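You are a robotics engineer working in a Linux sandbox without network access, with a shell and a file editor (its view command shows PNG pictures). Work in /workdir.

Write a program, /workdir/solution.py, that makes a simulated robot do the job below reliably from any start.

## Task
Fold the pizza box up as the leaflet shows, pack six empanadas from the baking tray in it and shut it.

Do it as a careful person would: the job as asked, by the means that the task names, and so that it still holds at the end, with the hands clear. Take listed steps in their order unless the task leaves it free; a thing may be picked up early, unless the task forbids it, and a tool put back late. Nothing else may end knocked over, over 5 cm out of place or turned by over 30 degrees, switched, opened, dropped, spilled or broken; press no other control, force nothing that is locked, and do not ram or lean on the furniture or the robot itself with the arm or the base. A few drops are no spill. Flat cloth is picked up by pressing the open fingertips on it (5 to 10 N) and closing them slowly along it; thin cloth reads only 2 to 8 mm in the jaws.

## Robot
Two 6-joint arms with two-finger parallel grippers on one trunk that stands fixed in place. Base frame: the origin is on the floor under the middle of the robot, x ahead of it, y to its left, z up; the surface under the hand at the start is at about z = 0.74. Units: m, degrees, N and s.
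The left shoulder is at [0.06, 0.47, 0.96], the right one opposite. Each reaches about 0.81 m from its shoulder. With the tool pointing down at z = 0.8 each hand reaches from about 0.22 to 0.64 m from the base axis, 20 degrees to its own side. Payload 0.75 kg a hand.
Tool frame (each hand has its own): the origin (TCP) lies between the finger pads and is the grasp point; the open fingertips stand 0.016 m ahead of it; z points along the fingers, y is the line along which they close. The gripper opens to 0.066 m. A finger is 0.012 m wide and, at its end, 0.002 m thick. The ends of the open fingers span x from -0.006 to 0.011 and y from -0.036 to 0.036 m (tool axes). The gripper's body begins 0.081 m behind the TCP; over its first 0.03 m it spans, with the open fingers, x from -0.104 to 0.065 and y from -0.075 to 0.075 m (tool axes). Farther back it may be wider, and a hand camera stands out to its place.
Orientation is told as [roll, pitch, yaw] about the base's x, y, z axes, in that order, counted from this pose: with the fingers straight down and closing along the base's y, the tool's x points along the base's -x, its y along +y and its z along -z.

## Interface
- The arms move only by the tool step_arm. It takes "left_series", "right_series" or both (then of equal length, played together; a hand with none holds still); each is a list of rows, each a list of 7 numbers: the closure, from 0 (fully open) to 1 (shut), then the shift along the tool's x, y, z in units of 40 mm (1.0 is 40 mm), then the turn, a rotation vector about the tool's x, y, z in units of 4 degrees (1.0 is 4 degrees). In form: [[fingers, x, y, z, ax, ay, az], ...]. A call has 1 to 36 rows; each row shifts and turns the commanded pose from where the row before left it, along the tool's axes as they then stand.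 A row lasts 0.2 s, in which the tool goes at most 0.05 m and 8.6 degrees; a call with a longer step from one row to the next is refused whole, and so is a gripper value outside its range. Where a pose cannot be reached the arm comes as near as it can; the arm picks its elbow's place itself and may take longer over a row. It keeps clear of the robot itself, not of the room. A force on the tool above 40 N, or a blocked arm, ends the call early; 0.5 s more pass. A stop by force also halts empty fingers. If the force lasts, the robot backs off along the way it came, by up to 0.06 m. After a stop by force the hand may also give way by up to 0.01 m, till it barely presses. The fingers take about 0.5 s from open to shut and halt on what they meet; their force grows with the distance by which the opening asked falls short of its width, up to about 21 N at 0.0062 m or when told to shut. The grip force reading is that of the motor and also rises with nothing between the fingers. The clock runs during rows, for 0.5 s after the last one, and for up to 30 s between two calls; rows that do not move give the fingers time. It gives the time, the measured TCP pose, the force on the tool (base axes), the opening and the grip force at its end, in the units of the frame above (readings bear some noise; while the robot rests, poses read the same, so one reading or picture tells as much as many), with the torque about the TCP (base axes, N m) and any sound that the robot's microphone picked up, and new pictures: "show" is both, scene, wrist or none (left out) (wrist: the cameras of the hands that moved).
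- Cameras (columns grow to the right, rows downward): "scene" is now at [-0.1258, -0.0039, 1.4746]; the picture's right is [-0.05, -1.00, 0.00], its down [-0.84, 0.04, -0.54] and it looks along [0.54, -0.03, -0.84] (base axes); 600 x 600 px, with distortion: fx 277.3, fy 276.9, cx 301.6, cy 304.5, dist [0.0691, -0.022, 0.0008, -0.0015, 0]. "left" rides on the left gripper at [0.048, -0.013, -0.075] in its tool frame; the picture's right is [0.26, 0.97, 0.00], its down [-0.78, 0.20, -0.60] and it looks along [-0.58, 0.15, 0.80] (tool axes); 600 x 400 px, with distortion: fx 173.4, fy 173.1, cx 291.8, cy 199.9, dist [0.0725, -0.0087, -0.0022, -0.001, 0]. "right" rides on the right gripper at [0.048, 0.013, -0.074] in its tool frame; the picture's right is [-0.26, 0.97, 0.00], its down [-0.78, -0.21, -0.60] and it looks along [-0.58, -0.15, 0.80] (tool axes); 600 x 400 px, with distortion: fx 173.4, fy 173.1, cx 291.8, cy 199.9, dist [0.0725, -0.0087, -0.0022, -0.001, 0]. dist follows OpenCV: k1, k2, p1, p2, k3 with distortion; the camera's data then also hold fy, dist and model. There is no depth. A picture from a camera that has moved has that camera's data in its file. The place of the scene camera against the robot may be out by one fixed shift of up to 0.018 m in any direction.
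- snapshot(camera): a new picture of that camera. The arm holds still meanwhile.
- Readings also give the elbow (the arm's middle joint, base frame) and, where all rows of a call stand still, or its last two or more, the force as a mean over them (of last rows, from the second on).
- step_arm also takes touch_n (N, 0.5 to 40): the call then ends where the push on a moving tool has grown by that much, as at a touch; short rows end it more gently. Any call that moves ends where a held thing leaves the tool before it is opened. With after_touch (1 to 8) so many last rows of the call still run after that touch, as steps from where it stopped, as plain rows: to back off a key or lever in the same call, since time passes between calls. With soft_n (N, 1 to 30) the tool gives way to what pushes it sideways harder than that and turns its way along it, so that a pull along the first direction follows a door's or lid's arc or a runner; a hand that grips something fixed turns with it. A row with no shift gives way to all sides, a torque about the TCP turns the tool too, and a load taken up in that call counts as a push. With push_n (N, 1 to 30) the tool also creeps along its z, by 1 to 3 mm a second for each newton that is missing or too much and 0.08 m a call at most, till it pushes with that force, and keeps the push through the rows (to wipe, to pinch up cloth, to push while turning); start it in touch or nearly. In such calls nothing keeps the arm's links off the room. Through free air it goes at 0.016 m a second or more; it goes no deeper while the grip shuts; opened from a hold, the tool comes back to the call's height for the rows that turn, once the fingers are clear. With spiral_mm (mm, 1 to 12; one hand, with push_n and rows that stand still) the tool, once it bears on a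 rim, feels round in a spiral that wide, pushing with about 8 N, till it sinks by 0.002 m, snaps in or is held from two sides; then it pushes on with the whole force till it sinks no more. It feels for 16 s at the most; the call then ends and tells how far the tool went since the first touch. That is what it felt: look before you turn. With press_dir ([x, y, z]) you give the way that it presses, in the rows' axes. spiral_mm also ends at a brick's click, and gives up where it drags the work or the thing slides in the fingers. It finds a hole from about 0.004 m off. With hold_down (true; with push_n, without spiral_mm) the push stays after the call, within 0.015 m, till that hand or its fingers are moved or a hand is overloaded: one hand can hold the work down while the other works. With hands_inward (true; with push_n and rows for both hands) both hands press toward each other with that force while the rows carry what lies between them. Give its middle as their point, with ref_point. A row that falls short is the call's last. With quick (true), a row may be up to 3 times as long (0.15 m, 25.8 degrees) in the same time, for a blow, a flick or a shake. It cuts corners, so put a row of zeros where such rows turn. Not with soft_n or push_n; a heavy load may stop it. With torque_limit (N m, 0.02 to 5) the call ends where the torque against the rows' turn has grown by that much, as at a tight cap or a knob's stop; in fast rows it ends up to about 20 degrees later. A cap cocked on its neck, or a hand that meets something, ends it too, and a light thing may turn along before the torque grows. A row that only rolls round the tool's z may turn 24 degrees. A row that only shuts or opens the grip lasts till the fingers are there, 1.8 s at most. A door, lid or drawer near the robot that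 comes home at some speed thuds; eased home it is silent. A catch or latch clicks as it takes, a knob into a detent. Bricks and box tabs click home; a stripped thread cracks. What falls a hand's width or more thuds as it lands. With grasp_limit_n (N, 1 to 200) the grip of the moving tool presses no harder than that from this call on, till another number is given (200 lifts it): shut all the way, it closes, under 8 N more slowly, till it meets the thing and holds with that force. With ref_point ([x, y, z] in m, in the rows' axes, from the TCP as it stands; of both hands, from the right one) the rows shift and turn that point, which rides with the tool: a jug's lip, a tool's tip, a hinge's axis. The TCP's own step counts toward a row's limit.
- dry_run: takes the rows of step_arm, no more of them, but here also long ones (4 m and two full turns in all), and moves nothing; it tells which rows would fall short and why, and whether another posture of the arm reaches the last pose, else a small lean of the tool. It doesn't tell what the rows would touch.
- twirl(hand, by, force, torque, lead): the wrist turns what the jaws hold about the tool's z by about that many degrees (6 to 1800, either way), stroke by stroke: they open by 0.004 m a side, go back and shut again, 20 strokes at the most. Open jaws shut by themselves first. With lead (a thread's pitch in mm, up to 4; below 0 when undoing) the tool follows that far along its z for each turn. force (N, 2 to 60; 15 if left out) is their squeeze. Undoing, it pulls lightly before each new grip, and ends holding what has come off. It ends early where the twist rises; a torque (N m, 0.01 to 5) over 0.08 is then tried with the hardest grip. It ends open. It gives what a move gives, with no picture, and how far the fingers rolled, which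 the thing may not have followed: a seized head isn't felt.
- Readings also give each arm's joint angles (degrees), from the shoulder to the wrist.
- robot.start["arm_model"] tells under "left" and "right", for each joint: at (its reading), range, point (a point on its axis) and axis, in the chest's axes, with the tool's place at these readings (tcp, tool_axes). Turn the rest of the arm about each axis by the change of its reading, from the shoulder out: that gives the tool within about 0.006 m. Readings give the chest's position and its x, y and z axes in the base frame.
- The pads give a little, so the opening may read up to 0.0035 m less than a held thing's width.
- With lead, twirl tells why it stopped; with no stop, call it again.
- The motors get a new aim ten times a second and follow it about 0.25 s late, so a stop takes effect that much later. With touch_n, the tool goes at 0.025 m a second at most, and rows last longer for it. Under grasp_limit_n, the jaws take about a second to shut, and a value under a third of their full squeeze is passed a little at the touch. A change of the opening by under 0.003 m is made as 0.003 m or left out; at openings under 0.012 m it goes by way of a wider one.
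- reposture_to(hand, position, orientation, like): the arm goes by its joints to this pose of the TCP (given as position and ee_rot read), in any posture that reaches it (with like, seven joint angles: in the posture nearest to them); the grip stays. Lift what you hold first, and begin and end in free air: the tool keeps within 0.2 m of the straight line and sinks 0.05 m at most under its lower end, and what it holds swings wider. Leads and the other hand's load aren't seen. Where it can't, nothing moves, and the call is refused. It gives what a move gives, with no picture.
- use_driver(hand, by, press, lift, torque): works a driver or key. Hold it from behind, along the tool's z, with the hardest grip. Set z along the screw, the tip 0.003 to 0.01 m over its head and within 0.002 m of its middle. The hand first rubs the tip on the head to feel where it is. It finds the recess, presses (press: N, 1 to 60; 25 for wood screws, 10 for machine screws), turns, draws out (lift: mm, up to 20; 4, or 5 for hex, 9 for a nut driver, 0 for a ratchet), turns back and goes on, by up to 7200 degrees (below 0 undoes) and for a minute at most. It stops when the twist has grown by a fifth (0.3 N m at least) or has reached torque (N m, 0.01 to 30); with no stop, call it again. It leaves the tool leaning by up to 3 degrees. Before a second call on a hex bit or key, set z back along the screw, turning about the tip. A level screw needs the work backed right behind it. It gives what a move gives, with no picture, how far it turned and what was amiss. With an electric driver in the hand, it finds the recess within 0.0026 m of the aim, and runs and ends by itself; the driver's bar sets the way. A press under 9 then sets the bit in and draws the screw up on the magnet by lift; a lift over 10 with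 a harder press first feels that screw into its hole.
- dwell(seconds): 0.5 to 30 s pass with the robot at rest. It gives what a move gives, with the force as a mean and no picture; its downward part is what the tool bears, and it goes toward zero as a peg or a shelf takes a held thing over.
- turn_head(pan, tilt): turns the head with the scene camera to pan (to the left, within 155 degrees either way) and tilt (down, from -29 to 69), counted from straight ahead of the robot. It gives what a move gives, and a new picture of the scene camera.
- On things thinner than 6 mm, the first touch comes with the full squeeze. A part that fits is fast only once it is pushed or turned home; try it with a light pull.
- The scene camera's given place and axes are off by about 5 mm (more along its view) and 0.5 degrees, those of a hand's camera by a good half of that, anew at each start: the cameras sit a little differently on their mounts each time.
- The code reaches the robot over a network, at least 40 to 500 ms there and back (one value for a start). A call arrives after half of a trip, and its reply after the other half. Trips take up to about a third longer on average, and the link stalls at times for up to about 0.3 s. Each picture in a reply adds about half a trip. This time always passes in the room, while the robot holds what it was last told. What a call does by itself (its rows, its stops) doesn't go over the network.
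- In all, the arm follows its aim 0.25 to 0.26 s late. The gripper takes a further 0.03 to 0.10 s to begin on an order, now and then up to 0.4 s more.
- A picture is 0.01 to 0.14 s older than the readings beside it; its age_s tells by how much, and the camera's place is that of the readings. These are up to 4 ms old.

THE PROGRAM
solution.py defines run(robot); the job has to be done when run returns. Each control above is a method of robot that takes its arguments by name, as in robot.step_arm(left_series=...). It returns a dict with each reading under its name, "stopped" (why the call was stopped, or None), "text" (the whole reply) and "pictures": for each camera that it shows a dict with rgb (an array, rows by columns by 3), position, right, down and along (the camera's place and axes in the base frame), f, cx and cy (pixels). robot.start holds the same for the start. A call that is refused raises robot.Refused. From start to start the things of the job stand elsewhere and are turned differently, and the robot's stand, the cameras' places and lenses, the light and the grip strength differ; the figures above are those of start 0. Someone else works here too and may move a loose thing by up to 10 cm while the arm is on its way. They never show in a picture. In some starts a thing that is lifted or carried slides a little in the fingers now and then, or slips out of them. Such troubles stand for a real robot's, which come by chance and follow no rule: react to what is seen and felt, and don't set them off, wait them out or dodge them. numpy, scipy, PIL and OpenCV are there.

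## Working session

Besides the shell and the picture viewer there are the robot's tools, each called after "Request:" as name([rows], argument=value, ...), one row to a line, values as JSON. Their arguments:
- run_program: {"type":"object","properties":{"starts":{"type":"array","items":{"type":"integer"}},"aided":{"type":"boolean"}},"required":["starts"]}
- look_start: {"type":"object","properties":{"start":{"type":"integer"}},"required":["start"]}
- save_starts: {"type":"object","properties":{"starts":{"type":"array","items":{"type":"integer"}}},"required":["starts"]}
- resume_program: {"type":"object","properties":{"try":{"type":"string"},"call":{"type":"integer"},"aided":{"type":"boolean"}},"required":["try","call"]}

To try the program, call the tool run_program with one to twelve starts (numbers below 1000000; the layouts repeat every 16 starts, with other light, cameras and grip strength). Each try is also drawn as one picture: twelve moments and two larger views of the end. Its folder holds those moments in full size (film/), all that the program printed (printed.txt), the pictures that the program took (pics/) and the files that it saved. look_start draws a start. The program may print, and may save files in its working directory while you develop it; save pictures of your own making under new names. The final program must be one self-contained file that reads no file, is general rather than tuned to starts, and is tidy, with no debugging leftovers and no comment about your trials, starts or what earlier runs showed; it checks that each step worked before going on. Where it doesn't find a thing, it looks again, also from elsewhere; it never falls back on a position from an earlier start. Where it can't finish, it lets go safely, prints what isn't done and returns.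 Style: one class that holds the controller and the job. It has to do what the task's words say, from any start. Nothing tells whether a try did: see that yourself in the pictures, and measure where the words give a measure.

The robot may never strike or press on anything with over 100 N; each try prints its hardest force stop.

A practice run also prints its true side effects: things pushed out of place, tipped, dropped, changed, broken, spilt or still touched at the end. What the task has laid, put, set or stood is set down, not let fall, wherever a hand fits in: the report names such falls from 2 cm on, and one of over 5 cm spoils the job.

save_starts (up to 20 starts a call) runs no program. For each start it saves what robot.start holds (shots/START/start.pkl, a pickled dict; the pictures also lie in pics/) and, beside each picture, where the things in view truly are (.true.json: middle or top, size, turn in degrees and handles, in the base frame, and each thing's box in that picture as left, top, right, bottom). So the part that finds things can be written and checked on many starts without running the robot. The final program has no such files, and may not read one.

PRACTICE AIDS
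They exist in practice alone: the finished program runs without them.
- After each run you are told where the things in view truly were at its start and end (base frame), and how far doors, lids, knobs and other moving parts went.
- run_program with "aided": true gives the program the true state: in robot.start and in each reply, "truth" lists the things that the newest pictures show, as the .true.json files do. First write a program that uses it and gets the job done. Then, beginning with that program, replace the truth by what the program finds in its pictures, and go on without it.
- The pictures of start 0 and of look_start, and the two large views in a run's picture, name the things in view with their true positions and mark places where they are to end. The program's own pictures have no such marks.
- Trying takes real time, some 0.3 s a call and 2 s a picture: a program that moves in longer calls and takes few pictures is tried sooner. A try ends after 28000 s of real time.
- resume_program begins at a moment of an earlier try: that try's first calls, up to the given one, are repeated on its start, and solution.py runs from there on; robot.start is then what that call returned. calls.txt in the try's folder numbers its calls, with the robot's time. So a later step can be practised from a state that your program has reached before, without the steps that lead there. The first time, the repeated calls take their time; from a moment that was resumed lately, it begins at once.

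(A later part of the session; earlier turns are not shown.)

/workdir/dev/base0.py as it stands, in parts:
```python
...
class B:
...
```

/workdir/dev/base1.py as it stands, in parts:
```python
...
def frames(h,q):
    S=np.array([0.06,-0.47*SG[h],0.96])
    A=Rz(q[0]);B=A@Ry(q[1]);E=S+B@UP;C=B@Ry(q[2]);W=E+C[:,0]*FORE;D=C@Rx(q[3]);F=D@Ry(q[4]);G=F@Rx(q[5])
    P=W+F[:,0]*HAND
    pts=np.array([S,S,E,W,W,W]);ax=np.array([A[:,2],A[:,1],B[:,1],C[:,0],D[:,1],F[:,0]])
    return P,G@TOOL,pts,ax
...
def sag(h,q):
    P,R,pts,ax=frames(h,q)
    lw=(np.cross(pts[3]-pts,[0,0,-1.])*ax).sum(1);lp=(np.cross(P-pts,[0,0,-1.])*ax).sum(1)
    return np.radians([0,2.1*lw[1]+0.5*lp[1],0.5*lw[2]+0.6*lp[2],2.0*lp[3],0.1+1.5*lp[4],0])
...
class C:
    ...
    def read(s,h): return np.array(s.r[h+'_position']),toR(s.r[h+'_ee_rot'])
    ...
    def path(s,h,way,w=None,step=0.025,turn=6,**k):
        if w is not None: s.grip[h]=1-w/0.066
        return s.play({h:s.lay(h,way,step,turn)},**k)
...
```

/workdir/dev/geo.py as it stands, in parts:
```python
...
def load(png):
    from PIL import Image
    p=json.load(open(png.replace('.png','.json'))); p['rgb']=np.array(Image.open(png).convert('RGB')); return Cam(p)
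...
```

```bash
cd /workdir; ls; ls dev runs; cat dev/base1.py
```

```text
dev
pics
runs
shots
solution.py
start0
truthlist.py
dev:
base0.py
base1.py
bundle.py
exp1.py
fitsag.py
fitsag2.py
fitsag3.py
geo.py
kin.py
mont.py
mosaic.py
pnp.pkl
pnp.py

runs:
002_start1
003_start0
004_start0
005_start0
005_start12
005_start3
006_start0
007_start0
008_start0
009_start0
010_start0
011_start0
012_start0
013_start0
014_start0
015_start0
016_start0
017_start0
018_start0
019_start0
020_start0
021_start0
022_start0
023_start0
024_start0
025_start0
import numpy as np
from scipy.spatial.transform import Rotation as Rot
R0=np.diag([-1.,1,-1])
def Rx(a): c,s=np.cos(a),np.sin(a); return np.array([[1,0,0],[0,c,-s],[0,s,c]])
def Ry(a): c,s=np.cos(a),np.sin(a); return np.array([[c,0,s],[0,1,0],[-s,0,c]])
def Rz(a): c,s=np.cos(a),np.sin(a); return np.array([[c,-s,0],[s,c,0],[0,0,1]])
def toR(e): return Rot.from_euler('xyz',e,degrees=True).as_matrix()@R0
def toE(R): return Rot.from_matrix(R@R0).as_euler('xyz',degrees=True)
SG={'left':-1,'right':1}
UP=np.array([0.06,0,0.3]); FORE=0.3; HAND=0.1996
TOOL=np.array([[0,0,1],[0,1,0],[-1,0,0.]])
def q6(h,ang):
    a=np.radians(ang); s=SG[h]
    return np.array([s*a[0],a[1],a[3]-np.pi/2,s*a[4],a[5],s*a[6]])
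def ang7(h,q):
    s=SG[h]; return np.degrees([s*q[0],q[1],0,q[2]+np.pi/2,s*q[3],q[4],s*q[5]])
def frames(h,q):
    S=np.array([0.06,-0.47*SG[h],0.96])
    A=Rz(q[0]);B=A@Ry(q[1]);E=S+B@UP;C=B@Ry(q[2]);W=E+C[:,0]*FORE;D=C@Rx(q[3]);F=D@Ry(q[4]);G=F@Rx(q[5])
    P=W+F[:,0]*HAND
    pts=np.array([S,S,E,W,W,W]);ax=np.array([A[:,2],A[:,1],B[:,1],C[:,0],D[:,1],F[:,0]])
    return P,G@TOOL,pts,ax
def fk(h,q): return frames(h,q)[:2]
def ik(h,p,R,flip=False):
    S=np.array([0.06,-0.47*SG[h],0.96]); W=p-R[:,2]*HAND; d=W-S
    q0=np.arctan2(d[1],d[0]); r=np.hypot(d[0],d[1]); L=np.hypot(r,d[2]); a=np.linalg.norm(UP)
    if L>a+FORE-1e-4: return None
    al=np.arccos((a*a+L*L-FORE**2)/(2*a*L)); el=np.arctan2(d[2],r)+al
    q1=np.arctan2(UP[2],UP[0])-el
    er,ez=a*np.cos(el),a*np.sin(el)
    q2=-np.arctan2(d[2]-ez,r-er)-q1
    M=(Rz(q0)@Ry(q1+q2)).T@R@TOOL.T
    q4=np.arccos(np.clip(M[0,0],-1,1)); q3=np.arctan2(M[1,0],-M[2,0]); q5=np.arctan2(M[0,1],M[0,2])
    if flip:
        q4=-q4;q3=(q3+2*np.pi)%(2*np.pi)-np.pi;q5=(q5+2*np.pi)%(2*np.pi)-np.pi
    return np.array([q0,q1,q2,q3,q4,q5])
import pickle,re
def sag(h,q):
    P,R,pts,ax=frames(h,q)
    lw=(np.cross(pts[3]-pts,[0,0,-1.])*ax).sum(1);lp=(np.cross(P-pts,[0,0,-1.])*ax).sum(1)
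    return np.radians([0,2.1*lw[1]+0.5*lp[1],0.5*lw[2]+0.6*lp[2],2.0*lp[3],0.1+1.5*lp[4],0])
def fric(h,q): return np.radians([0.24,0.2,0.48,0.16,0.18,0.2])+np.array([0,0.4,0,0,0,0])*np.abs(sag(h,q))
def unit(v): v=np.array(v,float); return v/np.linalg.norm(v)
def rot(axis,deg): return Rot.from_rotvec(unit(axis)*np.radians(deg)).as_matrix()
def tool(z,x):
    z=unit(z); x=np.array(x,float); x=unit(x-z*(x@z)); return np.c_[x,np.cross(z,x),z]
def interp(a,b,step=0.025,turn=6):
    p0,Ra=a;p,R=b; rv=Rot.from_matrix(Ra.T@R).as_rotvec()
    n=int(max(1,np.ceil(np.linalg.norm(p-p0)/step-1e-6),np.ceil(np.degrees(np.linalg.norm(rv))/turn-1e-6)))
    return [(p0+(p-p0)*t,Ra@Rot.from_rotvec(rv*t).as_matrix()) for t in np.arange(1,n+1)/n]
def at(P,R,t): return (np.array(P,float)-R@t,R)
def tipv(side=0,w=0.066): return np.array([0.0025,side*w/2,0.016])
TIP=tipv(); TP=tipv(1); TM=tipv(-1)
X,Y,Z=np.eye(3)
OFF0={'left':np.radians([-1.5,-0.3,0.5,2.6,-2.95,-0.95]),'right':np.radians([1.31,-0.35,1.09,-3.25,-2.41,-1.85])}
class C:
    def __init__(s,robot,off=OFF0):
        s.robot=robot; s.r=robot.start; s.off=off; s.grip={h:1-s.r[h+'_opening']/0.066 for h in SG}; s.seen={}
        s.cmd={h:s.read(h) for h in SG}; s.des={h:s.pose(h) for h in SG}; s.dirn={h:np.zeros(6) for h in SG}; s.bias={h:np.zeros(6) for h in SG}
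    def read(s,h): return np.array(s.r[h+'_position']),toR(s.r[h+'_ee_rot'])
    def q(s,h): return ik(h,*s.read(h))+s.off[h]
    def pose(s,h): return fk(h,s.q(h))
    def resync(s,h):
        s.des[h]=s.pose(h); q=s.q(h); s.bias[h][:]=0
        s.dirn[h]=np.clip((ik(h,*s.cmd[h])+s.off[h]+sag(h,q)-q)/fric(h,q),-1,1)
    def repo(s,h,p,R):
        q=ik(h,np.array(p,float),R)-s.off[h]; p,R=fk(h,q)
        s.r=s.robot.reposture_to(hand=h,position=list(map(float,p)),orientation=list(map(float,toE(R))),like=list(map(float,ang7(h,q))))
        s.cmd[h]=(p,R); s.resync(h)
    def ff(s,h,poses):
        out=[]; q0=ik(h,*s.des[h])
        for P in poses:
            q=ik(h,*P)
            if q is None: raise Exception('unreachable %s %s'%(h,P[0]))
            s.dirn[h]=np.clip(s.dirn[h]+(q-q0)/np.radians(0.25),-1,1); q0=q
            out.append(fk(h,q-s.off[h]-sag(h,q)+fric(h,q)*s.dirn[h]+s.bias[h]))
        s.des[h]=poses[-1]
        res=[];a=s.cmd[h]
        for P in out: res+=interp(a,P,0.048,8.4); a=P
        return res
    def play(s,plans,**k):
        n=max(map(len,plans.values()))
        plans={h:P+[P[-1]]*(n-len(P)) for h,P in plans.items()}
        for i in range(0,n,36):
            ser={}; hist={}
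            for h,P in plans.items():
                p,R=s.cmd[h]; rows=[]; hist[h]=[(p,R)]+P[i:i+36]
                for p2,R2 in P[i:i+36]:
                    rows.append([float(x) for x in [np.clip(s.grip[h],0,1),*(R.T@(p2-p)/0.04),*(np.degrees(Rot.from_matrix(R.T@R2).as_rotvec())/4)]]); p,R=p2,R2
                ser[h+'_series']=rows; s.cmd[h]=(p,R)
            s.r=s.robot.step_arm(**ser,**k)
            ex=[l for l in s.r['text'].split('\n') if not l.startswith(('time','left_','right_','chest','head','stops so far','left joints','right joints'))]
            if ex: print('  >>',ex)
            if s.r['stopped']:
                m=re.search(r'row (\d+)',s.r['stopped'])
                for h in plans:
                    if 'measured one' in s.r['stopped'] or not m: s.cmd[h]=s.read(h)
                    else:
                        (a,Ra),(b,Rb)=hist[h][int(m[1])-1:int(m[1])+1]; d=b-a
                        s.cmd[h]=(a+d*((s.read(h)[0]-a)@d)/max(d@d,1e-12),Rb)
                    s.resync(h)
                break
        return s.r
    def lay(s,h,way,step,turn):
        poses=[];a=s.des[h]
        for w in way: poses+=interp(a,w,step,turn); a=w
        return s.ff(h,poses)
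    def path(s,h,way,w=None,step=0.025,turn=6,**k):
        if w is not None: s.grip[h]=1-w/0.066
        return s.play({h:s.lay(h,way,step,turn)},**k)
    def jaws(s,h,w,n=1,**k):
        s.grip[h]=1-w/0.066; return s.play({h:[s.cmd[h]]*n},**k)
    def settle(s,h,tol=0.0012,n=4):
        for i in range(n):
            e=ik(h,*s.des[h])-s.q(h)
            if np.linalg.norm(s.des[h][0]-s.pose(h)[0])<tol: break
            m=np.abs(e)>np.radians([0.08,0.08,0.1,0.2,0.2,0.4])
            s.bias[h]+=np.where(m,e*0.8,0)
            s.dirn[h]=np.where(m,np.sign(e),s.dirn[h])
            s.play({h:s.ff(h,[s.des[h]])})
        return i
    def tip(s,h,t): p,R=s.pose(h); return p+R@t
    def show(s,tag,h,side=0,cam=None):
        t=tipv(side,s.r[h+'_opening'])
        for c in cam or []:
            r=s.robot.snapshot(camera=c)
            for x in r.get('truth',[]): s.seen[x['name']]=x
        a=' '.join(k[10:].replace('right ','R').replace('left ','L').replace(' ','')+'=%.1f'%v['now'] for k,v in s.seen.items() if abs(v.get('now',0))>0.6) if cam else ''
        bx=s.seen.get('pizza box',{}) if cam else {}
        f=lambda v:'(%s)'%' '.join('%.0f'%x for x in v)
        print(tag,h[0],'tip(%.1f %.1f %.1f)'%tuple(s.tip(h,t)*1000),'des',f((s.des[h][0]+s.des[h][1]@t)*1000),'F',f(s.r[h+'_wrist_force']),'T(%.2f %.2f %.2f)'%tuple(s.r[h+'_torque']),'w%.1f g%.0f'%(s.r[h+'_opening']*1000,s.r[h+'_grip_force']),a,*([f(np.array(bx['centre'])*1000),bx['yaw'],bx['tilt']] if bx else []))
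```

```bash
cd /workdir; cat dev/exp1.py; echo ------; tail -80 runs/022_start0/solution.py; echo -----; tail -60 solution.py
```

```text
def box(b):
    t=b.seen['pizza box']; return np.array(t['centre'])*[1,1,0],Rz(np.radians(t['yaw']+180))
def raw(b,h,rows,**k):
    b.r=b.robot.step_arm(**{h+'_series':[[float(b.grip[h])]+[float(x) for x in r] for r in rows]},**k)
    ex=[l for l in b.r['text'].split('\n') if not l.startswith(('time','left_','right_','chest','head','stops so','left joints','right joints'))]
    if ex: print('  >>',ex)
def free(b,h,lift):
    q0=b.q(h); R=b.read(h)[1]; n=int(np.ceil(np.linalg.norm(lift)/0.02))
    raw(b,h,[[*(R.T@lift/n/0.04),0,0,0]]*n)
    q=b.q(h); b.dirn[h]=np.clip((q-q0)/np.radians(0.25),-1,1); b.bias[h][:]=0; b.des[h]=b.pose(h)
    b.cmd[h]=fk(h,q-b.off[h]-sag(h,q)+fric(h,q)*b.dirn[h])
def turn(b,h,ax,deg,step,pt,F,**k):
    R=b.pose(h)[1]; n=max(1,int(np.ceil(abs(deg)/step))); v=R.T@ax*deg/n/4
    dn=(rot(ax,deg/2)@R).T@-Z
    raw(b,h,[[0,0,0,*v]]*n,ref_point=list(map(float,pt)),push_n=F,press_dir=list(map(float,dn)),**k)
def pinch(b,h,K,n,L,d,side,N1,N2,F,angs):
    """K crease point (box frame), n outward dir; side = tool y sign of the inner finger"""
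    c,B=box(b); n=B@np.array(n,float); K=c+B@np.array(K,float); ax=np.cross(n,Z)
    yy=-n*side; R=np.c_[np.cross(yy,-Z),yy,-Z]
    RR=lambda a: rot(ax,a)@R
    P=K-n*d; w=min(0.066,L+d+0.007)
    b.path(h,[at(P+Z*0.82,RR(0.5),tipv(side,w))],w=w,grasp_limit_n=200); b.path(h,[at(P+Z*0.752,RR(0.5),tipv(side,w))]); b.settle(h,n=2)
    raw(b,h,[[0]*6]*12,push_n=F); b.show('inner',h,side); b.show('inner',h,-side)
    turn(b,h,ax,-6,0.25,tipv(side,w),F,torque_limit=0.25); b.show('level',h,-side)
    b.grip[h]=1; raw(b,h,[[0]*6],grasp_limit_n=N1); b.show('close',h,-side)
    for i,a in enumerate(angs):
        w=b.r[h+'_opening']
        if w<L-0.005: break
        turn(b,h,ax,a,2,tipv(side,w),F); b.show('rot%d'%(a),h,-side,[h])
        if i==0: raw(b,h,[[0]*6],grasp_limit_n=N2); b.show('harder',h,-side)
    b.grip[h]=0; raw(b,h,[[0]*6])
    free(b,h,-b.pose(h)[1][:,2]*0.08); b.show('up',h,-1,[h,'scene'])
------
        for i in range(0,n,36):
            ser={}; hist={}
            for h,P in plans.items():
                p,R=s.cmd[h]; rows=[]; hist[h]=[(p,R)]+P[i:i+36]
                for p2,R2 in P[i:i+36]:
                    rows.append([float(x) for x in [np.clip(s.grip[h],0,1),*(R.T@(p2-p)/0.04),*(np.degrees(Rot.from_matrix(R.T@R2).as_rotvec())/4)]]); p,R=p2,R2
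                ser[h+'_series']=rows; s.cmd[h]=(p,R)
            s.r=s.robot.step_arm(**ser,**k)
            ex=[l for l in s.r['text'].split('\n') if not l.startswith(('time','left_','right_','chest','head','stops so far','left joints','right joints'))]
            if ex: print('  >>',ex)
            if s.r['stopped']:
                m=re.search(r'row (\d+)',s.r['stopped'])
                for h in plans:
                    if 'measured one' in s.r['stopped'] or not m: s.cmd[h]=s.read(h)
                    else:
                        (a,Ra),(b,Rb)=hist[h][int(m[1])-1:int(m[1])+1]; d=b-a
                        s.cmd[h]=(a+d*((s.read(h)[0]-a)@d)/max(d@d,1e-12),Rb)
                    s.resync(h)
                break
        return s.r
    def lay(s,h,way,step,turn):
        poses=[];a=s.des[h]
        for w in way: poses+=interp(a,w,step,turn); a=w
        return s.ff(h,poses)
    def path(s,h,way,w=None,step=0.025,turn=6,**k):
        if w is not None: s.grip[h]=1-w/0.066
        return s.play({h:s.lay(h,way,step,turn)},**k)
    def jaws(s,h,w,n=1,**k):
        s.grip[h]=1-w/0.066; return s.play({h:[s.cmd[h]]*n},**k)
    def settle(s,h,tol=0.0012,n=4):
        for i in range(n):
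            e=ik(h,*s.des[h])-s.q(h)
            if np.linalg.norm(s.des[h][0]-s.pose(h)[0])<tol: break
            m=np.abs(e)>np.radians([0.08,0.08,0.1,0.2,0.2,0.4])
            s.bias[h]+=np.where(m,e*0.8,0)
            s.dirn[h]=np.where(m,np.sign(e),s.dirn[h])
            s.play({h:s.ff(h,[s.des[h]])})
        return i
    def tip(s,h,t): p,R=s.pose(h); return p+R@t
    def show(s,tag,h,side=0,cam=None):
        t=tipv(side,s.r[h+'_opening'])
        for c in cam or []:
            r=s.robot.snapshot(camera=c)
            for x in r.get('truth',[]): s.seen[x['name']]=x
        a=' '.join(k[10:].replace('right ','R').replace('left ','L').replace(' ','')+'=%.1f'%v['now'] for k,v in s.seen.items() if abs(v.get('now',0))>0.6) if cam else ''
        bx=s.seen.get('pizza box',{}) if cam else {}
        f=lambda v:'(%s)'%' '.join('%.0f'%x for x in v)
        print(tag,h[0],'tip(%.1f %.1f %.1f)'%tuple(s.tip(h,t)*1000),'des',f((s.des[h][0]+s.des[h][1]@t)*1000),'F',f(s.r[h+'_wrist_force']),'T(%.2f %.2f %.2f)'%tuple(s.r[h+'_torque']),'w%.1f g%.0f'%(s.r[h+'_opening']*1000,s.r[h+'_grip_force']),a,*([f(np.array(bx['centre'])*1000),bx['yaw'],bx['tilt']] if bx else []))
def box(b):
    t=b.seen['pizza box']; return np.array(t['centre'])*[1,1,0],Rz(np.radians(t['yaw']+180))
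def pinch(b,h,K,n,L,d,side,N1,N2,F,angs):
    """K crease point (box frame), n outward dir; side = tool y sign of the inner finger"""
    c,B=box(b); n=B@np.array(n,float); K=c+B@np.array(K,float); ax=np.cross(n,Z)
    yy=-n*side; R=np.c_[np.cross(yy,-Z),yy,-Z]
    RR=lambda a: rot(ax,a)@R
    P=K-n*d; w=min(0.066,L+d+0.006)
    b.path(h,[at(P+Z*0.82,RR(-6),tipv(side,w))],w=w,grasp_limit_n=200); b.path(h,[at(P+Z*0.755,RR(-6),tipv(side,w))]); b.bias[h][:]=0; b.settle(h,n=2)
    b.path(h,[at(P+Z*0.744,RR(-6),tipv(side,w))],step=0.004); b.show('outer',h,-side); zo=b.tip(h,tipv(-side,w))[2]
    b.path(h,[at(P+Z*0.75,RR(1),tipv(side,w))]); z=0.739
    b.path(h,[at(P+Z*z,RR(1),tipv(side,w))],step=0.004); b.show('inner',h,side)
    a=1
    for i in range(4):
        gap=b.tip(h,tipv(-side,w))[2]-zo; f=b.r[h+'_wrist_force'][2]
        if gap<0.0005 and f>F-3: break
        k=np.interp(np.linalg.norm(P[:2]-[0.06,-0.47]),[0.3,0.55],[3000,1100])
        a-=np.degrees((gap-0.0003)/w); z-=(F-f)/k
        b.path(h,[at(P+Z*z,RR(a),tipv(side,w))],step=0.004); b.show('lvl %.1f'%a,h,-side)
    b.jaws(h,0,grasp_limit_n=N1); b.show('close',h,-side)
    for i,a in enumerate(angs):
        w=b.r[h+'_opening']
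        if w<L-0.005: break
        b.path(h,[at(P+Z*z,RR(a),tipv(side,w))],turn=3); b.show('rot%d'%(a),h,-side,[h])
        if i==0: b.jaws(h,0,grasp_limit_n=N2); b.show('harder',h,-side)
    w=b.r[h+'_opening']; R=b.des[h][1]
    b.path(h,[at(P+Z*0.750,R,tipv(side,w))]);b.jaws(h,0.066)
    p,R=b.des[h]; b.path(h,[(p-R[:,2]*0.07,R)]); b.show('up',h,-1,[h,'scene'])
def run(robot):
    b=C(robot); h='right'
    b.show('start',h,1,['right','scene'])
    pinch(b,h,[-0.101,-0.25,0],-X,0.042,0.019,-1,10,18,25,(4,8,12,18,28,40,46))
-----
                ser[h+'_series']=rows; s.cmd[h]=(p,R)
            s.r=s.robot.step_arm(**ser,**k)
            ex=[l for l in s.r['text'].split('\n') if not l.startswith(('time','left_','right_','chest','head','stops so far','left joints','right joints'))]
            if ex: print('  >>',ex)
            if s.r['stopped']:
                m=re.search(r'row (\d+)',s.r['stopped'])
                for h in plans:
                    if 'measured one' in s.r['stopped'] or not m: s.cmd[h]=s.read(h)
                    else:
                        (a,Ra),(b,Rb)=hist[h][int(m[1])-1:int(m[1])+1]; d=b-a
                        s.cmd[h]=(a+d*((s.read(h)[0]-a)@d)/max(d@d,1e-12),Rb)
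                    s.resync(h)
                break
        return s.r
    def lay(s,h,way,step,turn):
        poses=[];a=s.des[h]
        for w in way: poses+=interp(a,w,step,turn); a=w
        return s.ff(h,poses)
    def path(s,h,way,w=None,step=0.025,turn=6,**k):
        if w is not None: s.grip[h]=1-w/0.066
        return s.play({h:s.lay(h,way,step,turn)},**k)
    def jaws(s,h,w,n=1,**k):
        s.grip[h]=1-w/0.066; return s.play({h:[s.cmd[h]]*n},**k)
    def settle(s,h,tol=0.0012,n=4):
        for i in range(n):
            e=ik(h,*s.des[h])-s.q(h)
            if np.linalg.norm(s.des[h][0]-s.pose(h)[0])<tol: break
            m=np.abs(e)>np.radians([0.08,0.08,0.1,0.2,0.2,0.4])
            s.bias[h]+=np.where(m,e*0.8,0)
            s.dirn[h]=np.where(m,np.sign(e),s.dirn[h])
            s.play({h:s.ff(h,[s.des[h]])})
        return i
    def tip(s,h,t): p,R=s.pose(h); return p+R@t
    def show(s,tag,h,side=0,cam=None):
        t=tipv(side,s.r[h+'_opening'])
        for c in cam or []:
            r=s.robot.snapshot(camera=c)
            for x in r.get('truth',[]): s.seen[x['name']]=x
        a=' '.join(k[10:].replace('right ','R').replace('left ','L').replace(' ','')+'=%.1f'%v['now'] for k,v in s.seen.items() if abs(v.get('now',0))>0.6) if cam else ''
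        bx=s.seen.get('pizza box',{}) if cam else {}
        f=lambda v:'(%s)'%' '.join('%.0f'%x for x in v)
        print(tag,h[0],'tip(%.1f %.1f %.1f)'%tuple(s.tip(h,t)*1000),'des',f((s.des[h][0]+s.des[h][1]@t)*1000),'F',f(s.r[h+'_wrist_force']),'T(%.2f %.2f %.2f)'%tuple(s.r[h+'_torque']),'w%.1f g%.0f'%(s.r[h+'_opening']*1000,s.r[h+'_grip_force']),a,*([f(np.array(bx['centre'])*1000),bx['yaw'],bx['tilt']] if bx else []))
def run(robot):
    b=C(robot); h='right'; D=[]
    b.repo('left',[0.33,0.4,0.95],R0)
    b.repo(h,[0.33,-0.3,0.9],R0)
    def log(tag):
        D.append(dict(tag=tag,qc=ik(h,*b.cmd[h]),q=ik(h,*b.read(h)),F=b.r[h+'_wrist_force'],T=b.r[h+'_torque'],ang=b.r[h+'_joint angles'],dirn=b.dirn[h].copy(),st=b.r['stopped']))
    rng=np.random.default_rng(0)
    for i,(P,R,t,dz) in enumerate([([0.27,-0.55,0],rot(X,-6)@R0,TP,0.006),([0.45,-0.56,0],rot(Y,-6)@Rz(np.pi/2)@R0,TP,0.012),([0.245,-0.05,0],rot(X,6)@R0,TM,0.016),([0.245,-0.2,0],rot(X,25)@R0,TM,0.010)]):
        P=np.array(P,float)
        b.path(h,[at(P+Z*0.82,R,t),at(P+Z*0.752,R,t)]); log((i,'air'))
        b.path(h,[at(P+Z*0.742,R,t)],step=0.004); log((i,'air'))
        for f in (0.3,0.6,1.0):
            b.path(h,[at(P+Z*(0.741-dz*f),R,t)],step=0.004); log((i,'dn'))
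        for k in range(10):
            d=rng.uniform(-1,1,3)*[0.006,0.006,0.002]; M=Rot.from_rotvec(np.radians(rng.uniform(-1.5,1.5,3))).as_matrix()
            b.path(h,[at(P+Z*(0.741-dz*0.8)+d,M@R,t)],step=0.004); log((i,'w'))
        b.path(h,[at(P+Z*0.82,R,t)]); log((i,'air'))
    pickle.dump(D,open('stiff.pkl','wb'))
```

View /workdir/start0/pics/000_scene.png

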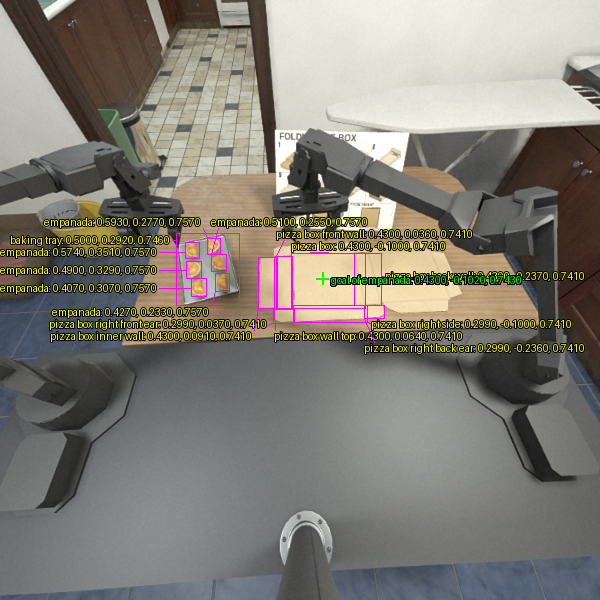

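```bash
cd /workdir; cat > dev/fitk.py <<'E'
import sys,pickle,numpy as np
exec(open('dev/base1.py').read())
D=pickle.load(open('runs/025_start0/stiff.pkl','rb'))
np.set_printoptions(precision=2,suppress=True,linewidth=200)
h='right';A=[];B=[];Q=[]
for d in D:
    q=d['q'];P,R,pts,ax=frames(h,q)
    J=np.c_[np.cross(ax,P-pts),ax]
    tau=J@np.r_[d['F'],d['T']]
    e=np.degrees(q-d['qc']-sag(h,q))
    if not d['st']: A.append(tau);B.append(e);Q.append(q)
    print(d['tag'],bool(d['st']),np.array(d['F']),tau,e,d['dirn'].round())
A=np.array(A);B=np.array(B)
for j in range(6):
    M=np.c_[A[:,j],np.ones(len(A))];c=np.linalg.lstsq(M,B[:,j],rcond=None)[0]
    print(j,'deg/Nm',c,'rms',np.std(M@c-B[:,j]).round(3),'K',round(57.3/c[0],1))
E
python3 dev/fitk.py; python3 - <<'E'
import json
d=json.load(open('/workdir/shots/0/pics/000_scene.true.json')) if __import__('os').path.exists('/workdir/shots/0/pics/000_scene.true.json') else None
print(json.dumps(d)[:3500])
E
```

```text
(0, 'air') False [ 2.6 -0.6  3.4] [ 0.22 -1.2  -1.57 -0.07 -0.44 -0.06] [ 0.23 -0.77 -0.37  0.69  0.57 -0.75] [-1.  1.  1. -1. -1.  1.]
(0, 'air') False [ 3.3 -1.3  3.4] [ 0.17 -1.36 -1.93 -0.13 -0.55 -0.07] [ 0.02 -0.5  -0.15 -0.29 -0.    0.11] [-1.  1.  1. -1. -1.  1.]
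(0, 'dn') False [0.1 0.2 6.8] [ 0.11 -1.46 -0.59 -0.04  0.12 -0.07] [-0.02 -0.53 -0.21  0.14  0.4  -0.27] [-1.  1.  1. -1. -1.  1.]
(0, 'dn') False [-4.1  2.9 21.9] [ 0.17 -3.7   0.48  0.2   1.28 -0.08] [-0.   -0.95 -0.14  0.23  0.63 -0.37] [-1.  1.  1. -1. -1.  1.]
(0, 'dn') False [-5.1  3.1 33.6] [ 0.19 -6.05 -0.09  0.16  1.64 -0.19] [ 0.07 -1.52 -0.11  0.5   1.16 -0.62] [-1.  1.  1. -1. -1.  1.]
(0, 'w') True [ 2.1 -0.2  8.2] [ 0.37 -2.05 -1.55 -0.08 -0.23 -0.21] [ 0.   -0.61 -0.12 -0.02 -0.09  0.  ] [0. 1. 0. 0. 1. 0.]
(0, 'w') False [-5.4  3.4  3. ] [0.08 0.43 2.58 0.14 1.12 0.04] [-0.25 -1.03  0.24  0.77 -0.03 -0.68] [-1.  1. -1.  1.  0. -1.]
(0, 'w') False [-5.2  7.8 11.2] [ 1.29 -1.01  2.64  0.44  1.29 -0.23] [ 0.35 -0.99  0.66  0.88 -0.17 -0.53] [ 1.  1. -1. -1.  1.  1.]
(0, 'w') False [ 3.4 -1.6 16.5] [ 0.07 -4.34 -3.27 -0.03 -0.47 -0.04] [-0.05 -1.08 -0.85  0.18 -0.19  0.06] [ 1.  0.  1. -1. -1.  1.]
(0, 'w') False [-4.1  3.9  0.4] [0.31 0.84 2.39 0.24 0.87 0.06] [ 0.08 -0.64  0.47 -0.2  -0.61  0.42] [-1. -1. -1.  1.  1. -1.]
(0, 'w') False [ 2.1 -1.2 16.8] [ 0.14 -4.09 -2.56 -0.09 -0.09 -0.17] [-0.79 -1.45 -0.57  1.46  0.1  -1.73] [ 1.  1.  1. -1. -1.  1.]
(0, 'w') False [ 4.8 -2.6 -6. ] [ 0.08  0.23 -2.05 -0.16 -1.15 -0.08] [-0.92  0.04 -0.43  0.87 -0.68 -1.16] [ 1. -1.  1. -1.  1.  1.]
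(0, 'w') False [-5.9 12.2 19.6] [ 2.01 -1.94  3.5   0.73  2.26 -0.11] [ 1.34 -1.42  0.93  0.01  0.47  1.1 ] [-1.  1. -1.  1. -1. -1.]
(0, 'w') False [ 3.6 -4.2 -4. ] [-0.38 -0.13 -2.02 -0.29 -0.94 -0.07] [-0.58 -0.11 -0.45  0.89 -0.46 -0.78] [ 1. -1.  1. -1.  1.  1.]
(0, 'w') False [-4.2  9.7 19.2] [ 1.55 -2.44  2.23  0.65  1.69 -0.02] [ 1.04 -1.35  0.54  0.93  0.17 -0.08] [-1.  1. -0.  1. -1. -1.]
(0, 'air') False [-1.5  0.2 -6.2] [-0.17  1.6   1.84  0.04  0.27  0.05] [-0.45 -0.26  0.77  0.08 -0.96  0.4 ] [ 1. -1. -1.  1.  1. -1.]
(1, 'air') False [ 1.7 -0.1  2.7] [ 0.01 -1.38 -1.22  0.17 -0.29  0.11] [-0.6  -1.41 -0.05  0.12 -0.31 -0.07] [ 1.  1.  1.  1. -1. -1.]
(1, 'air') False [-0.4 -0.6  3.3] [-0.31 -1.19 -0.45 -0.04  0.16  0.03] [-0.57 -1.35  0.01  0.17 -0.23 -0.14] [ 1.  1.  1.  1. -1. -1.]
(1, 'dn') False [ 0.7 -0.1  3. ] [-0.01 -1.29 -0.82  0.07 -0.05  0.04] [-0.58 -1.39 -0.05  0.2  -0.12 -0.19] [ 1.  1.  1.  1. -1. -1.]
(1, 'dn') False [-1.6 -0.1  5.7] [-0.25 -1.88 -0.34  0.    0.46  0.07] [-0.56 -1.59  0.12  0.27 -0.15 -0.24] [ 1.  1.  1.  1. -1. -1.]
(1, 'dn') False [-9.4  1.  16.7] [-0.54 -4.59  1.02 -0.07  2.25  0.14] [-0.56 -2.22  0.16  0.24  0.51 -0.3 ] [ 1.  1.  1.  1. -1. -1.]
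(1, 'w') False [4.2 2.3 6.3] [ 1.2  -2.76 -2.21  0.56 -0.11  0.19] [ 0.38 -0.81 -0.46  0.24  1.09  0.62] [-1. -1.  1.  1. -1. -1.]
(1, 'w') False [ 8.9 -4.2 -1. ] [-0.83 -1.28 -3.63 -0.31 -1.68 -0.12] [-1.1  -0.57 -0.25  0.14 -0.79 -0.43] [ 1. -1.  1. -1.  1.  1.]
(1, 'w') False [-9.   2.6  2.9] [0.24 0.51 3.2  0.04 1.71 0.06] [-0.24 -1.54  0.61 -0.23 -0.33  0.46] [-1.  0. -1.  1.  1. -1.]
(1, 'w') False [-12.9   5.8   9.7] [ 1.24 -1.26  3.85  0.3   2.8   0.09] [ 0.52 -1.53  0.67 -0.26  0.37  0.67] [-1.  1. -1.  1.  1. -1.]
(1, 'w') False [10.  -0.7 -3.7] [ 0.55 -0.26 -3.23  0.3  -1.72  0.06] [ 0.12 -0.12 -0.78 -0.14  0.    0.24] [-1. -1.  1.  1. -1. -1.]
(1, 'w') False [-14.9   1.2  12.6] [-0.86 -2.29  3.63 -0.45  2.94  0.03] [-1.08 -2.12  0.98  0.17  0.31 -0.3 ] [ 1.  1. -1. -1.  1.  1.]
(1, 'w') False [ 9.8 -2.8 -4. ] [-0.16 -0.19 -3.29 -0.12 -1.81 -0.14] [-0.11 -0.09 -0.73 -0.16 -0.09 -0.17] [-1. -1.  1.  0. -1.  1.]
(1, 'w') False [-18.    2.4  13.7] [-0.71 -1.98  4.91 -0.2   3.64  0.15] [-0.66 -1.82  0.63 -0.37  1.08  0.73] [ 1.  1. -1. -1.  0. -1.]
(1, 'w') False [ 6.3 -1.9 -2.6] [-0.23 -0.34 -2.35 -0.02 -1.4  -0.01] [-0.3  -0.22 -0.84  0.3  -0.15 -0.1 ] [ 1. -1.  1. -1. -1.  1.]
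(1, 'w') False [-11.9   3.3   6.8] [ 0.26 -0.48  3.66  0.05  2.34  0.06] [-0.   -1.42  0.53 -0.02  0.28  0.69] [ 0.  1. -1. -0.  1. -1.]
(1, 'air') False [ 1.2  0.9 -4.6] [ 0.4   1.8   0.78  0.16 -0.18  0.08] [-0.08  0.04  0.39 -0.06 -0.43  0.59] [-1. -1. -1.  1.  1. -1.]
(2, 'air') False [1.3 1.3 3.2] [-0.36 -1.78 -1.36 -0.03 -0.3   0.04] [-0.37 -0.52 -0.74 -0.87  0.03  0.59] [ 1.  1.  1.  1. -1. -1.]
(2, 'air') False [1.1 2.9 4.5] [ 0.   -2.53 -2.04  0.13 -0.41  0.08] [-0.33 -0.61 -0.64 -0.84  0.01  0.67] [ 1.  1.  1.  1. -1. -1.]
(2, 'dn') False [-0.6 -2.9 12.6] [-0.33 -4.93 -1.35 -0.02  1.04  0.08] [-0.33 -1.29 -0.65 -0.88  0.73  0.62] [ 1.  1.  1.  1. -1. -1.]
(2, 'dn') False [-4.3 -7.5 21.1] [ 0.45 -7.64 -0.94  0.16  2.38  0.1 ] [-0.35 -1.91 -0.52 -0.85  1.18  0.61] [ 1.  1.  1.  1. -1. -1.]
(2, 'dn') False [ -6.5 -12.5  28.8] [ 0.49 -9.88 -0.29  0.14  3.79  0.12] [-0.35 -2.71 -0.36 -0.9   1.91  0.68] [ 1.  1.  1.  1. -1. -1.]
(2, 'w') False [1.5 3.6 9.6] [ 0.08 -4.63 -3.09  0.1  -0.11 -0.01] [-0.54 -0.64 -0.78 -0.51  1.31  0.18] [ 1. -1.  1. -1. -1.  1.]
(2, 'w') False [-10.9 -16.1  25. ] [ 1.51 -7.82  1.82  0.55  4.14  0.32] [ 0.7  -2.33  0.03 -0.72  1.46  1.41] [-1.  1. -1.  1.  1. -1.]
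(2, 'w') False [-13.3 -20.4  26.6] [ 1.59 -7.62  3.34  0.51  5.13  0.49] [ 0.3  -2.47  0.53 -0.43  1.53  1.01] [-1.  1. -1.  1.  1. -1.]
(2, 'w') False [-3.6  0.9 15.3] [ 1.65 -6.32 -2.5   0.66  1.    0.22] [ 0.68 -0.82 -0.76 -0.71  1.81  1.03] [-1. -1.  1.  1. -1.  1.]
(2, 'w') False [-1.6 -5.9 20.6] [-0.47 -7.42 -1.34  0.04  2.31  0.16] [-0.69 -1.46 -0.25 -0.83  2.16  0.92] [ 1. -1.  1. -1. -1.  1.]
(2, 'w') False [ 1.1  0.4 15. ] [-0.37 -6.53 -3.12 -0.05  0.5   0.  ] [-0.88 -0.87 -1.26 -0.85  1.6   0.36] [ 1. -1.  1. -1. -1.  1.]
(2, 'w') False [-10.7 -13.8  20.7] [ 1.96 -6.25  1.95  0.69  3.69  0.23] [ 0.85 -1.9  -0.13 -0.39  0.96  0.91] [-1.  1. -1. -1.  1.  1.]
(2, 'w') False [-11.  -24.3  27.2] [ 0.03 -7.19  4.38  0.1   5.88  0.29] [-0.6  -2.08  0.3  -0.81  2.35  1.19] [ 1.  1. -1. -1.  0.  0.]
(2, 'w') False [-3.7 -1.7 16.8] [ 1.33 -6.41 -1.82  0.44  1.52  0.08] [ 0.71 -1.07 -0.48 -1.22  1.81  1.1 ] [-1. -1.  1.  1. -1. -1.]
(2, 'w') False [-12.9 -22.1  26. ] [ 1.09 -7.    4.08  0.25  5.35  0.49] [ 0.33 -2.57  1.06 -0.79  1.26  1.59] [-1.  1. -1.  1.  1. -1.]
(2, 'air') False [ 0.  -1.5 -5.3] [-0.25  2.64  1.83 -0.17  0.24 -0.04] [-0.6   0.62  0.87 -0.75 -0.72  0.16] [ 1. -1. -1. -1.  1.  1.]
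(3, 'air') False [0.1 1.8 3.2] [ 0.3  -1.29 -1.2   0.28  0.24  0.08] [-0.36 -0.88 -0.86 -3.21 -0.28  2.65] [-1.  1.  1.  1. -1. -1.]
(3, 'air') False [0.  1.6 2.4] [ 0.33 -1.   -0.93  0.19  0.31  0.05] [-0.4  -0.59 -0.68 -1.3  -0.49  0.91] [-1.  1.  1.  1. -1. -1.]
(3, 'dn') False [-4.3 -5.2 17.3] [ 0.13 -4.11  0.37 -0.    0.82  0.19] [-0.55 -1.28 -0.27 -1.6  -0.3   1.34] [-1.  1.  1.  1. -1. -1.]
(3, 'dn') False [ -8.  -14.3  29.5] [-0.66 -6.15  2.64 -0.31  1.08  0.34] [-0.68 -1.89 -0.04 -2.2  -0.07  2.03] [-1.  1.  1.  1. -1. -1.]
(3, 'dn') True [-1.2 -0.9  0.9] [ 0.21 -0.04  0.49 -0.16  0.04 -0.08] [ 0.   -0.77 -0.18  0.05 -0.04  0.  ] [ 0.  1.  0. -0.  0.  0.]
(3, 'w') True [-1.2 -1.  -0.3] [ 0.21  0.36  0.72 -0.15  0.12 -0.05] [ 0.   -0.77 -0.18  0.06 -0.02  0.  ] [ 0.  1.  0. -0.  0.  0.]
(3, 'w') True [-0.7 -0.5  1.8] [ 0.11 -0.32  0.19 -0.08  0.01 -0.02] [ 0.   -0.77 -0.18  0.05 -0.03  0.  ] [ 0.  1.  0. -0.  0.  0.]
(3, 'w') False [7.1 2.9 4.7] [-1.47 -2.75 -3.85  0.38 -0.68 -0.05] [-0.57 -1.43 -0.86  1.36 -0.21 -0.44] [ 1.  1.  1.  1.  0. -1.]
(3, 'w') False [-14.3 -21.8  28.1] [-0.34 -4.19  6.98 -0.9   1.6   0.31] [-0.5  -2.42  1.31  1.06  0.17 -0.79] [-0.  1. -1. -1.  1.  1.]
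(3, 'w') False [ 2.7 -3.5  0.4] [-1.3   0.1   0.34 -0.36 -0.7  -0.19] [-1.04 -0.8  -0.2   0.66 -0.26 -0.62] [ 1. -1.  1. -1.  0.  1.]
(3, 'w') False [2.7 0.1 8.1] [-0.74 -2.8  -2.03  0.2  -0.07  0.03] [-0.62 -1.17 -1.02 -1.86  0.08  2.01] [ 1. -1.  1.  1. -1. -1.]
(3, 'w') False [-10.1  -7.7  10.8] [ 1.39 -1.31  3.7  -0.44  1.34  0.12] [ 0.64 -1.35  0.76  1.93  0.1  -1.87] [-1.  0. -1. -1.  1.  1.]
(3, 'w') False [ 7.2  4.7 -1.4] [-1.17 -1.01 -3.43  0.39 -0.69 -0.04] [-0.55 -0.51 -0.84  1.71  0.04 -1.41] [ 1. -1.  1.  1. -1. -1.]
(3, 'w') False [-13.7 -15.3  20.6] [ 0.88 -2.66  5.97 -0.72  1.62  0.29] [ 0.06 -1.91  0.99  1.85  0.45 -1.39] [-1.  1. -1. -1.  1.  1.]
(3, 'w') False [ -3.8 -15.6  29.1] [-1.8  -6.33  1.87 -0.43  0.35  0.17] [-1.43 -2.38 -0.03 -0.07  0.16 -0.12] [ 1.  1.  1.  1.  1. -1.]
(3, 'air') False [-1.6 -0.3 -5.7] [ 0.42  2.04  1.97 -0.26  0.35 -0.03] [-0.16 -0.15  0.65  1.23 -0.46 -1.43] [ 0. -1. -1. -1.  1.  1.]
0 deg/Nm [ 0.6  -0.32] rms 0.251 K 95.6
1 deg/Nm [ 0.19 -0.66] rms 0.522 K 309.4
2 deg/Nm [ 0.21 -0.12] rms 0.271 K 274.8
3 deg/Nm [-0.75 -0.04] rms 0.927 K -76.9
4 deg/Nm [0.3  0.04] rms 0.595 K 192.1
5 deg/Nm [2.94 0.  ] rms 0.808 K 19.5
{"time_s": 0.0, "things": [{"name": "pizza box", "centre": [0.43, -0.1, 0.741], "size": [0.213, 0.223, 0.003], "yaw": -180.0, "tilt": 0, "foot_top_z": [0.74, 0.743], "box": [291, 253, 365, 308]}, {"name": "empanada", "centre": [0.49, 0.329, 0.757], "size": [0.069, 0.038, 0.027], "yaw": -161.0, "tilt": 0, "foot_top_z": [0.744, 0.771], "box": [186, 261, 201, 278]}, {"name": "pizza box inside", "top": [0.43, -0.102, 0.743], "size": [0.186, 0.186], "yaw": -180.0}, {"name": "empanada", "centre": [0.427, 0.233, 0.757], "size": [0.069, 0.038, 0.027], "yaw": 10.0, "tilt": 0, "foot_top_z": [0.744, 0.771], "box": [215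, 273, 229, 291]}, {"name": "empanada", "centre": [0.407, 0.307, 0.757], "size": [0.069, 0.038, 0.026], "yaw": 21.0, "tilt": 0, "foot_top_z": [0.744, 0.77], "box": [191, 278, 206, 296]}, {"name": "empanada", "centre": [0.51, 0.255, 0.757], "size": [0.069, 0.038, 0.027], "yaw": 18.0, "tilt": 0, "foot_top_z": [0.744, 0.771], "box": [211, 254, 226, 271]}, {"name": "empanada", "centre": [0.593, 0.277, 0.757], "size": [0.069, 0.038, 0.027], "yaw": -168.0, "tilt": 0, "foot_top_z": [0.744, 0.771], "box": [207, 238, 220, 254]}, {"name": "empanada", "centre": [0.574, 0.351, 0.757], "size": [0.069, 0.038, 0.026], "yaw": 8.0, "tilt": 0, "foot_top_z": [0.744, 0.77], "box": [185, 242, 199, 258]}, {"name": "pizza box right side", "centre": [0.299, -0.1, 0.741], "moves": "turns", "axis": [0.0, 1.0, 0.0], "pivot": [0.324, -0.1, 0.741], "now": 0.0, "shut_open": [90.0, 0.0], "box": [293, 305, 367, 322]}, {"name": "baking tray", "centre": [0.5, 0.292, 0.746], "size": [0.17, 0.27, 0.012], "yaw": -75.0, "tilt": 0, "foot_top_z": [0.74, 0.752], "box": [176, 233, 239, 305]}, {"name": "pizza box right front ear", "centre": [0.299, 0.037, 0.741], "handles": [[0.303, 0.06, 0.741]], "moves": "turns", "axis": [1.0, 0.0, 0.0], "pivot": [0.298, 0.008, 0.741], "now": -0.0, "shut_open": [90.0, 0.0], "box": [273, 308, 294, 323]}, {"name": "pizza box front wall", "centre": [0.43, 0.036, 0.741], "moves": "turns", "axis": [1.0, 0.0, 0.0], "pivot": [0.43, 0.011, 0.741], "now": -0.0, "shut_open": [90.0, 0.0], "box": [276, 256, 292, 309]}, {"name": "pizza box wall top", "centre": [0.43, 0.064, 0.741], "moves": "turns", "axis": [1.0, 0.0, 0.0], "pivot": [0.43, 0.06, 0.741], "now": 0.0, "shut_open": [90.0, 0.0], "box": [274, 257, 277, 308]}, {"name": "pizza box inner wall", "centre": [0.43, 0.091, 0.741], "handles":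 [[0.43, 0.107, 0.741]], "moves": "turns", "axis": [1.0, 0.0, 0.0], "pivot": [0.43, 0.067, 0.741], "now": 0.0, "shut_open": [90.0, 0.0], "box": [258, 257, 274, 308]}, {"name": "pizza box right back ear", "centre": [0.299, -0.236, 0.741], "handles": [[0.303, -0.257, 0.741]], "moves": "turns", "axis": [-1.0, 0.0, 0.0], "pivot": [0.298, -0.209, 0.741], "now": 0.0, "shut_open": [90.0, 0.0], "box": [364, 305, 384, 318]}, {"name": "pizza box back wall", "centre": [0.43, -0.237, 0.741], "moves": "turns", "axis": [-1.0, 0.0, 0.0], "pivot": [0.43, -0.212, 0.741], "now": -0.0, "shut_open": [90.0, 0.0], "box": [354, 253, 381, 305]}]}
```

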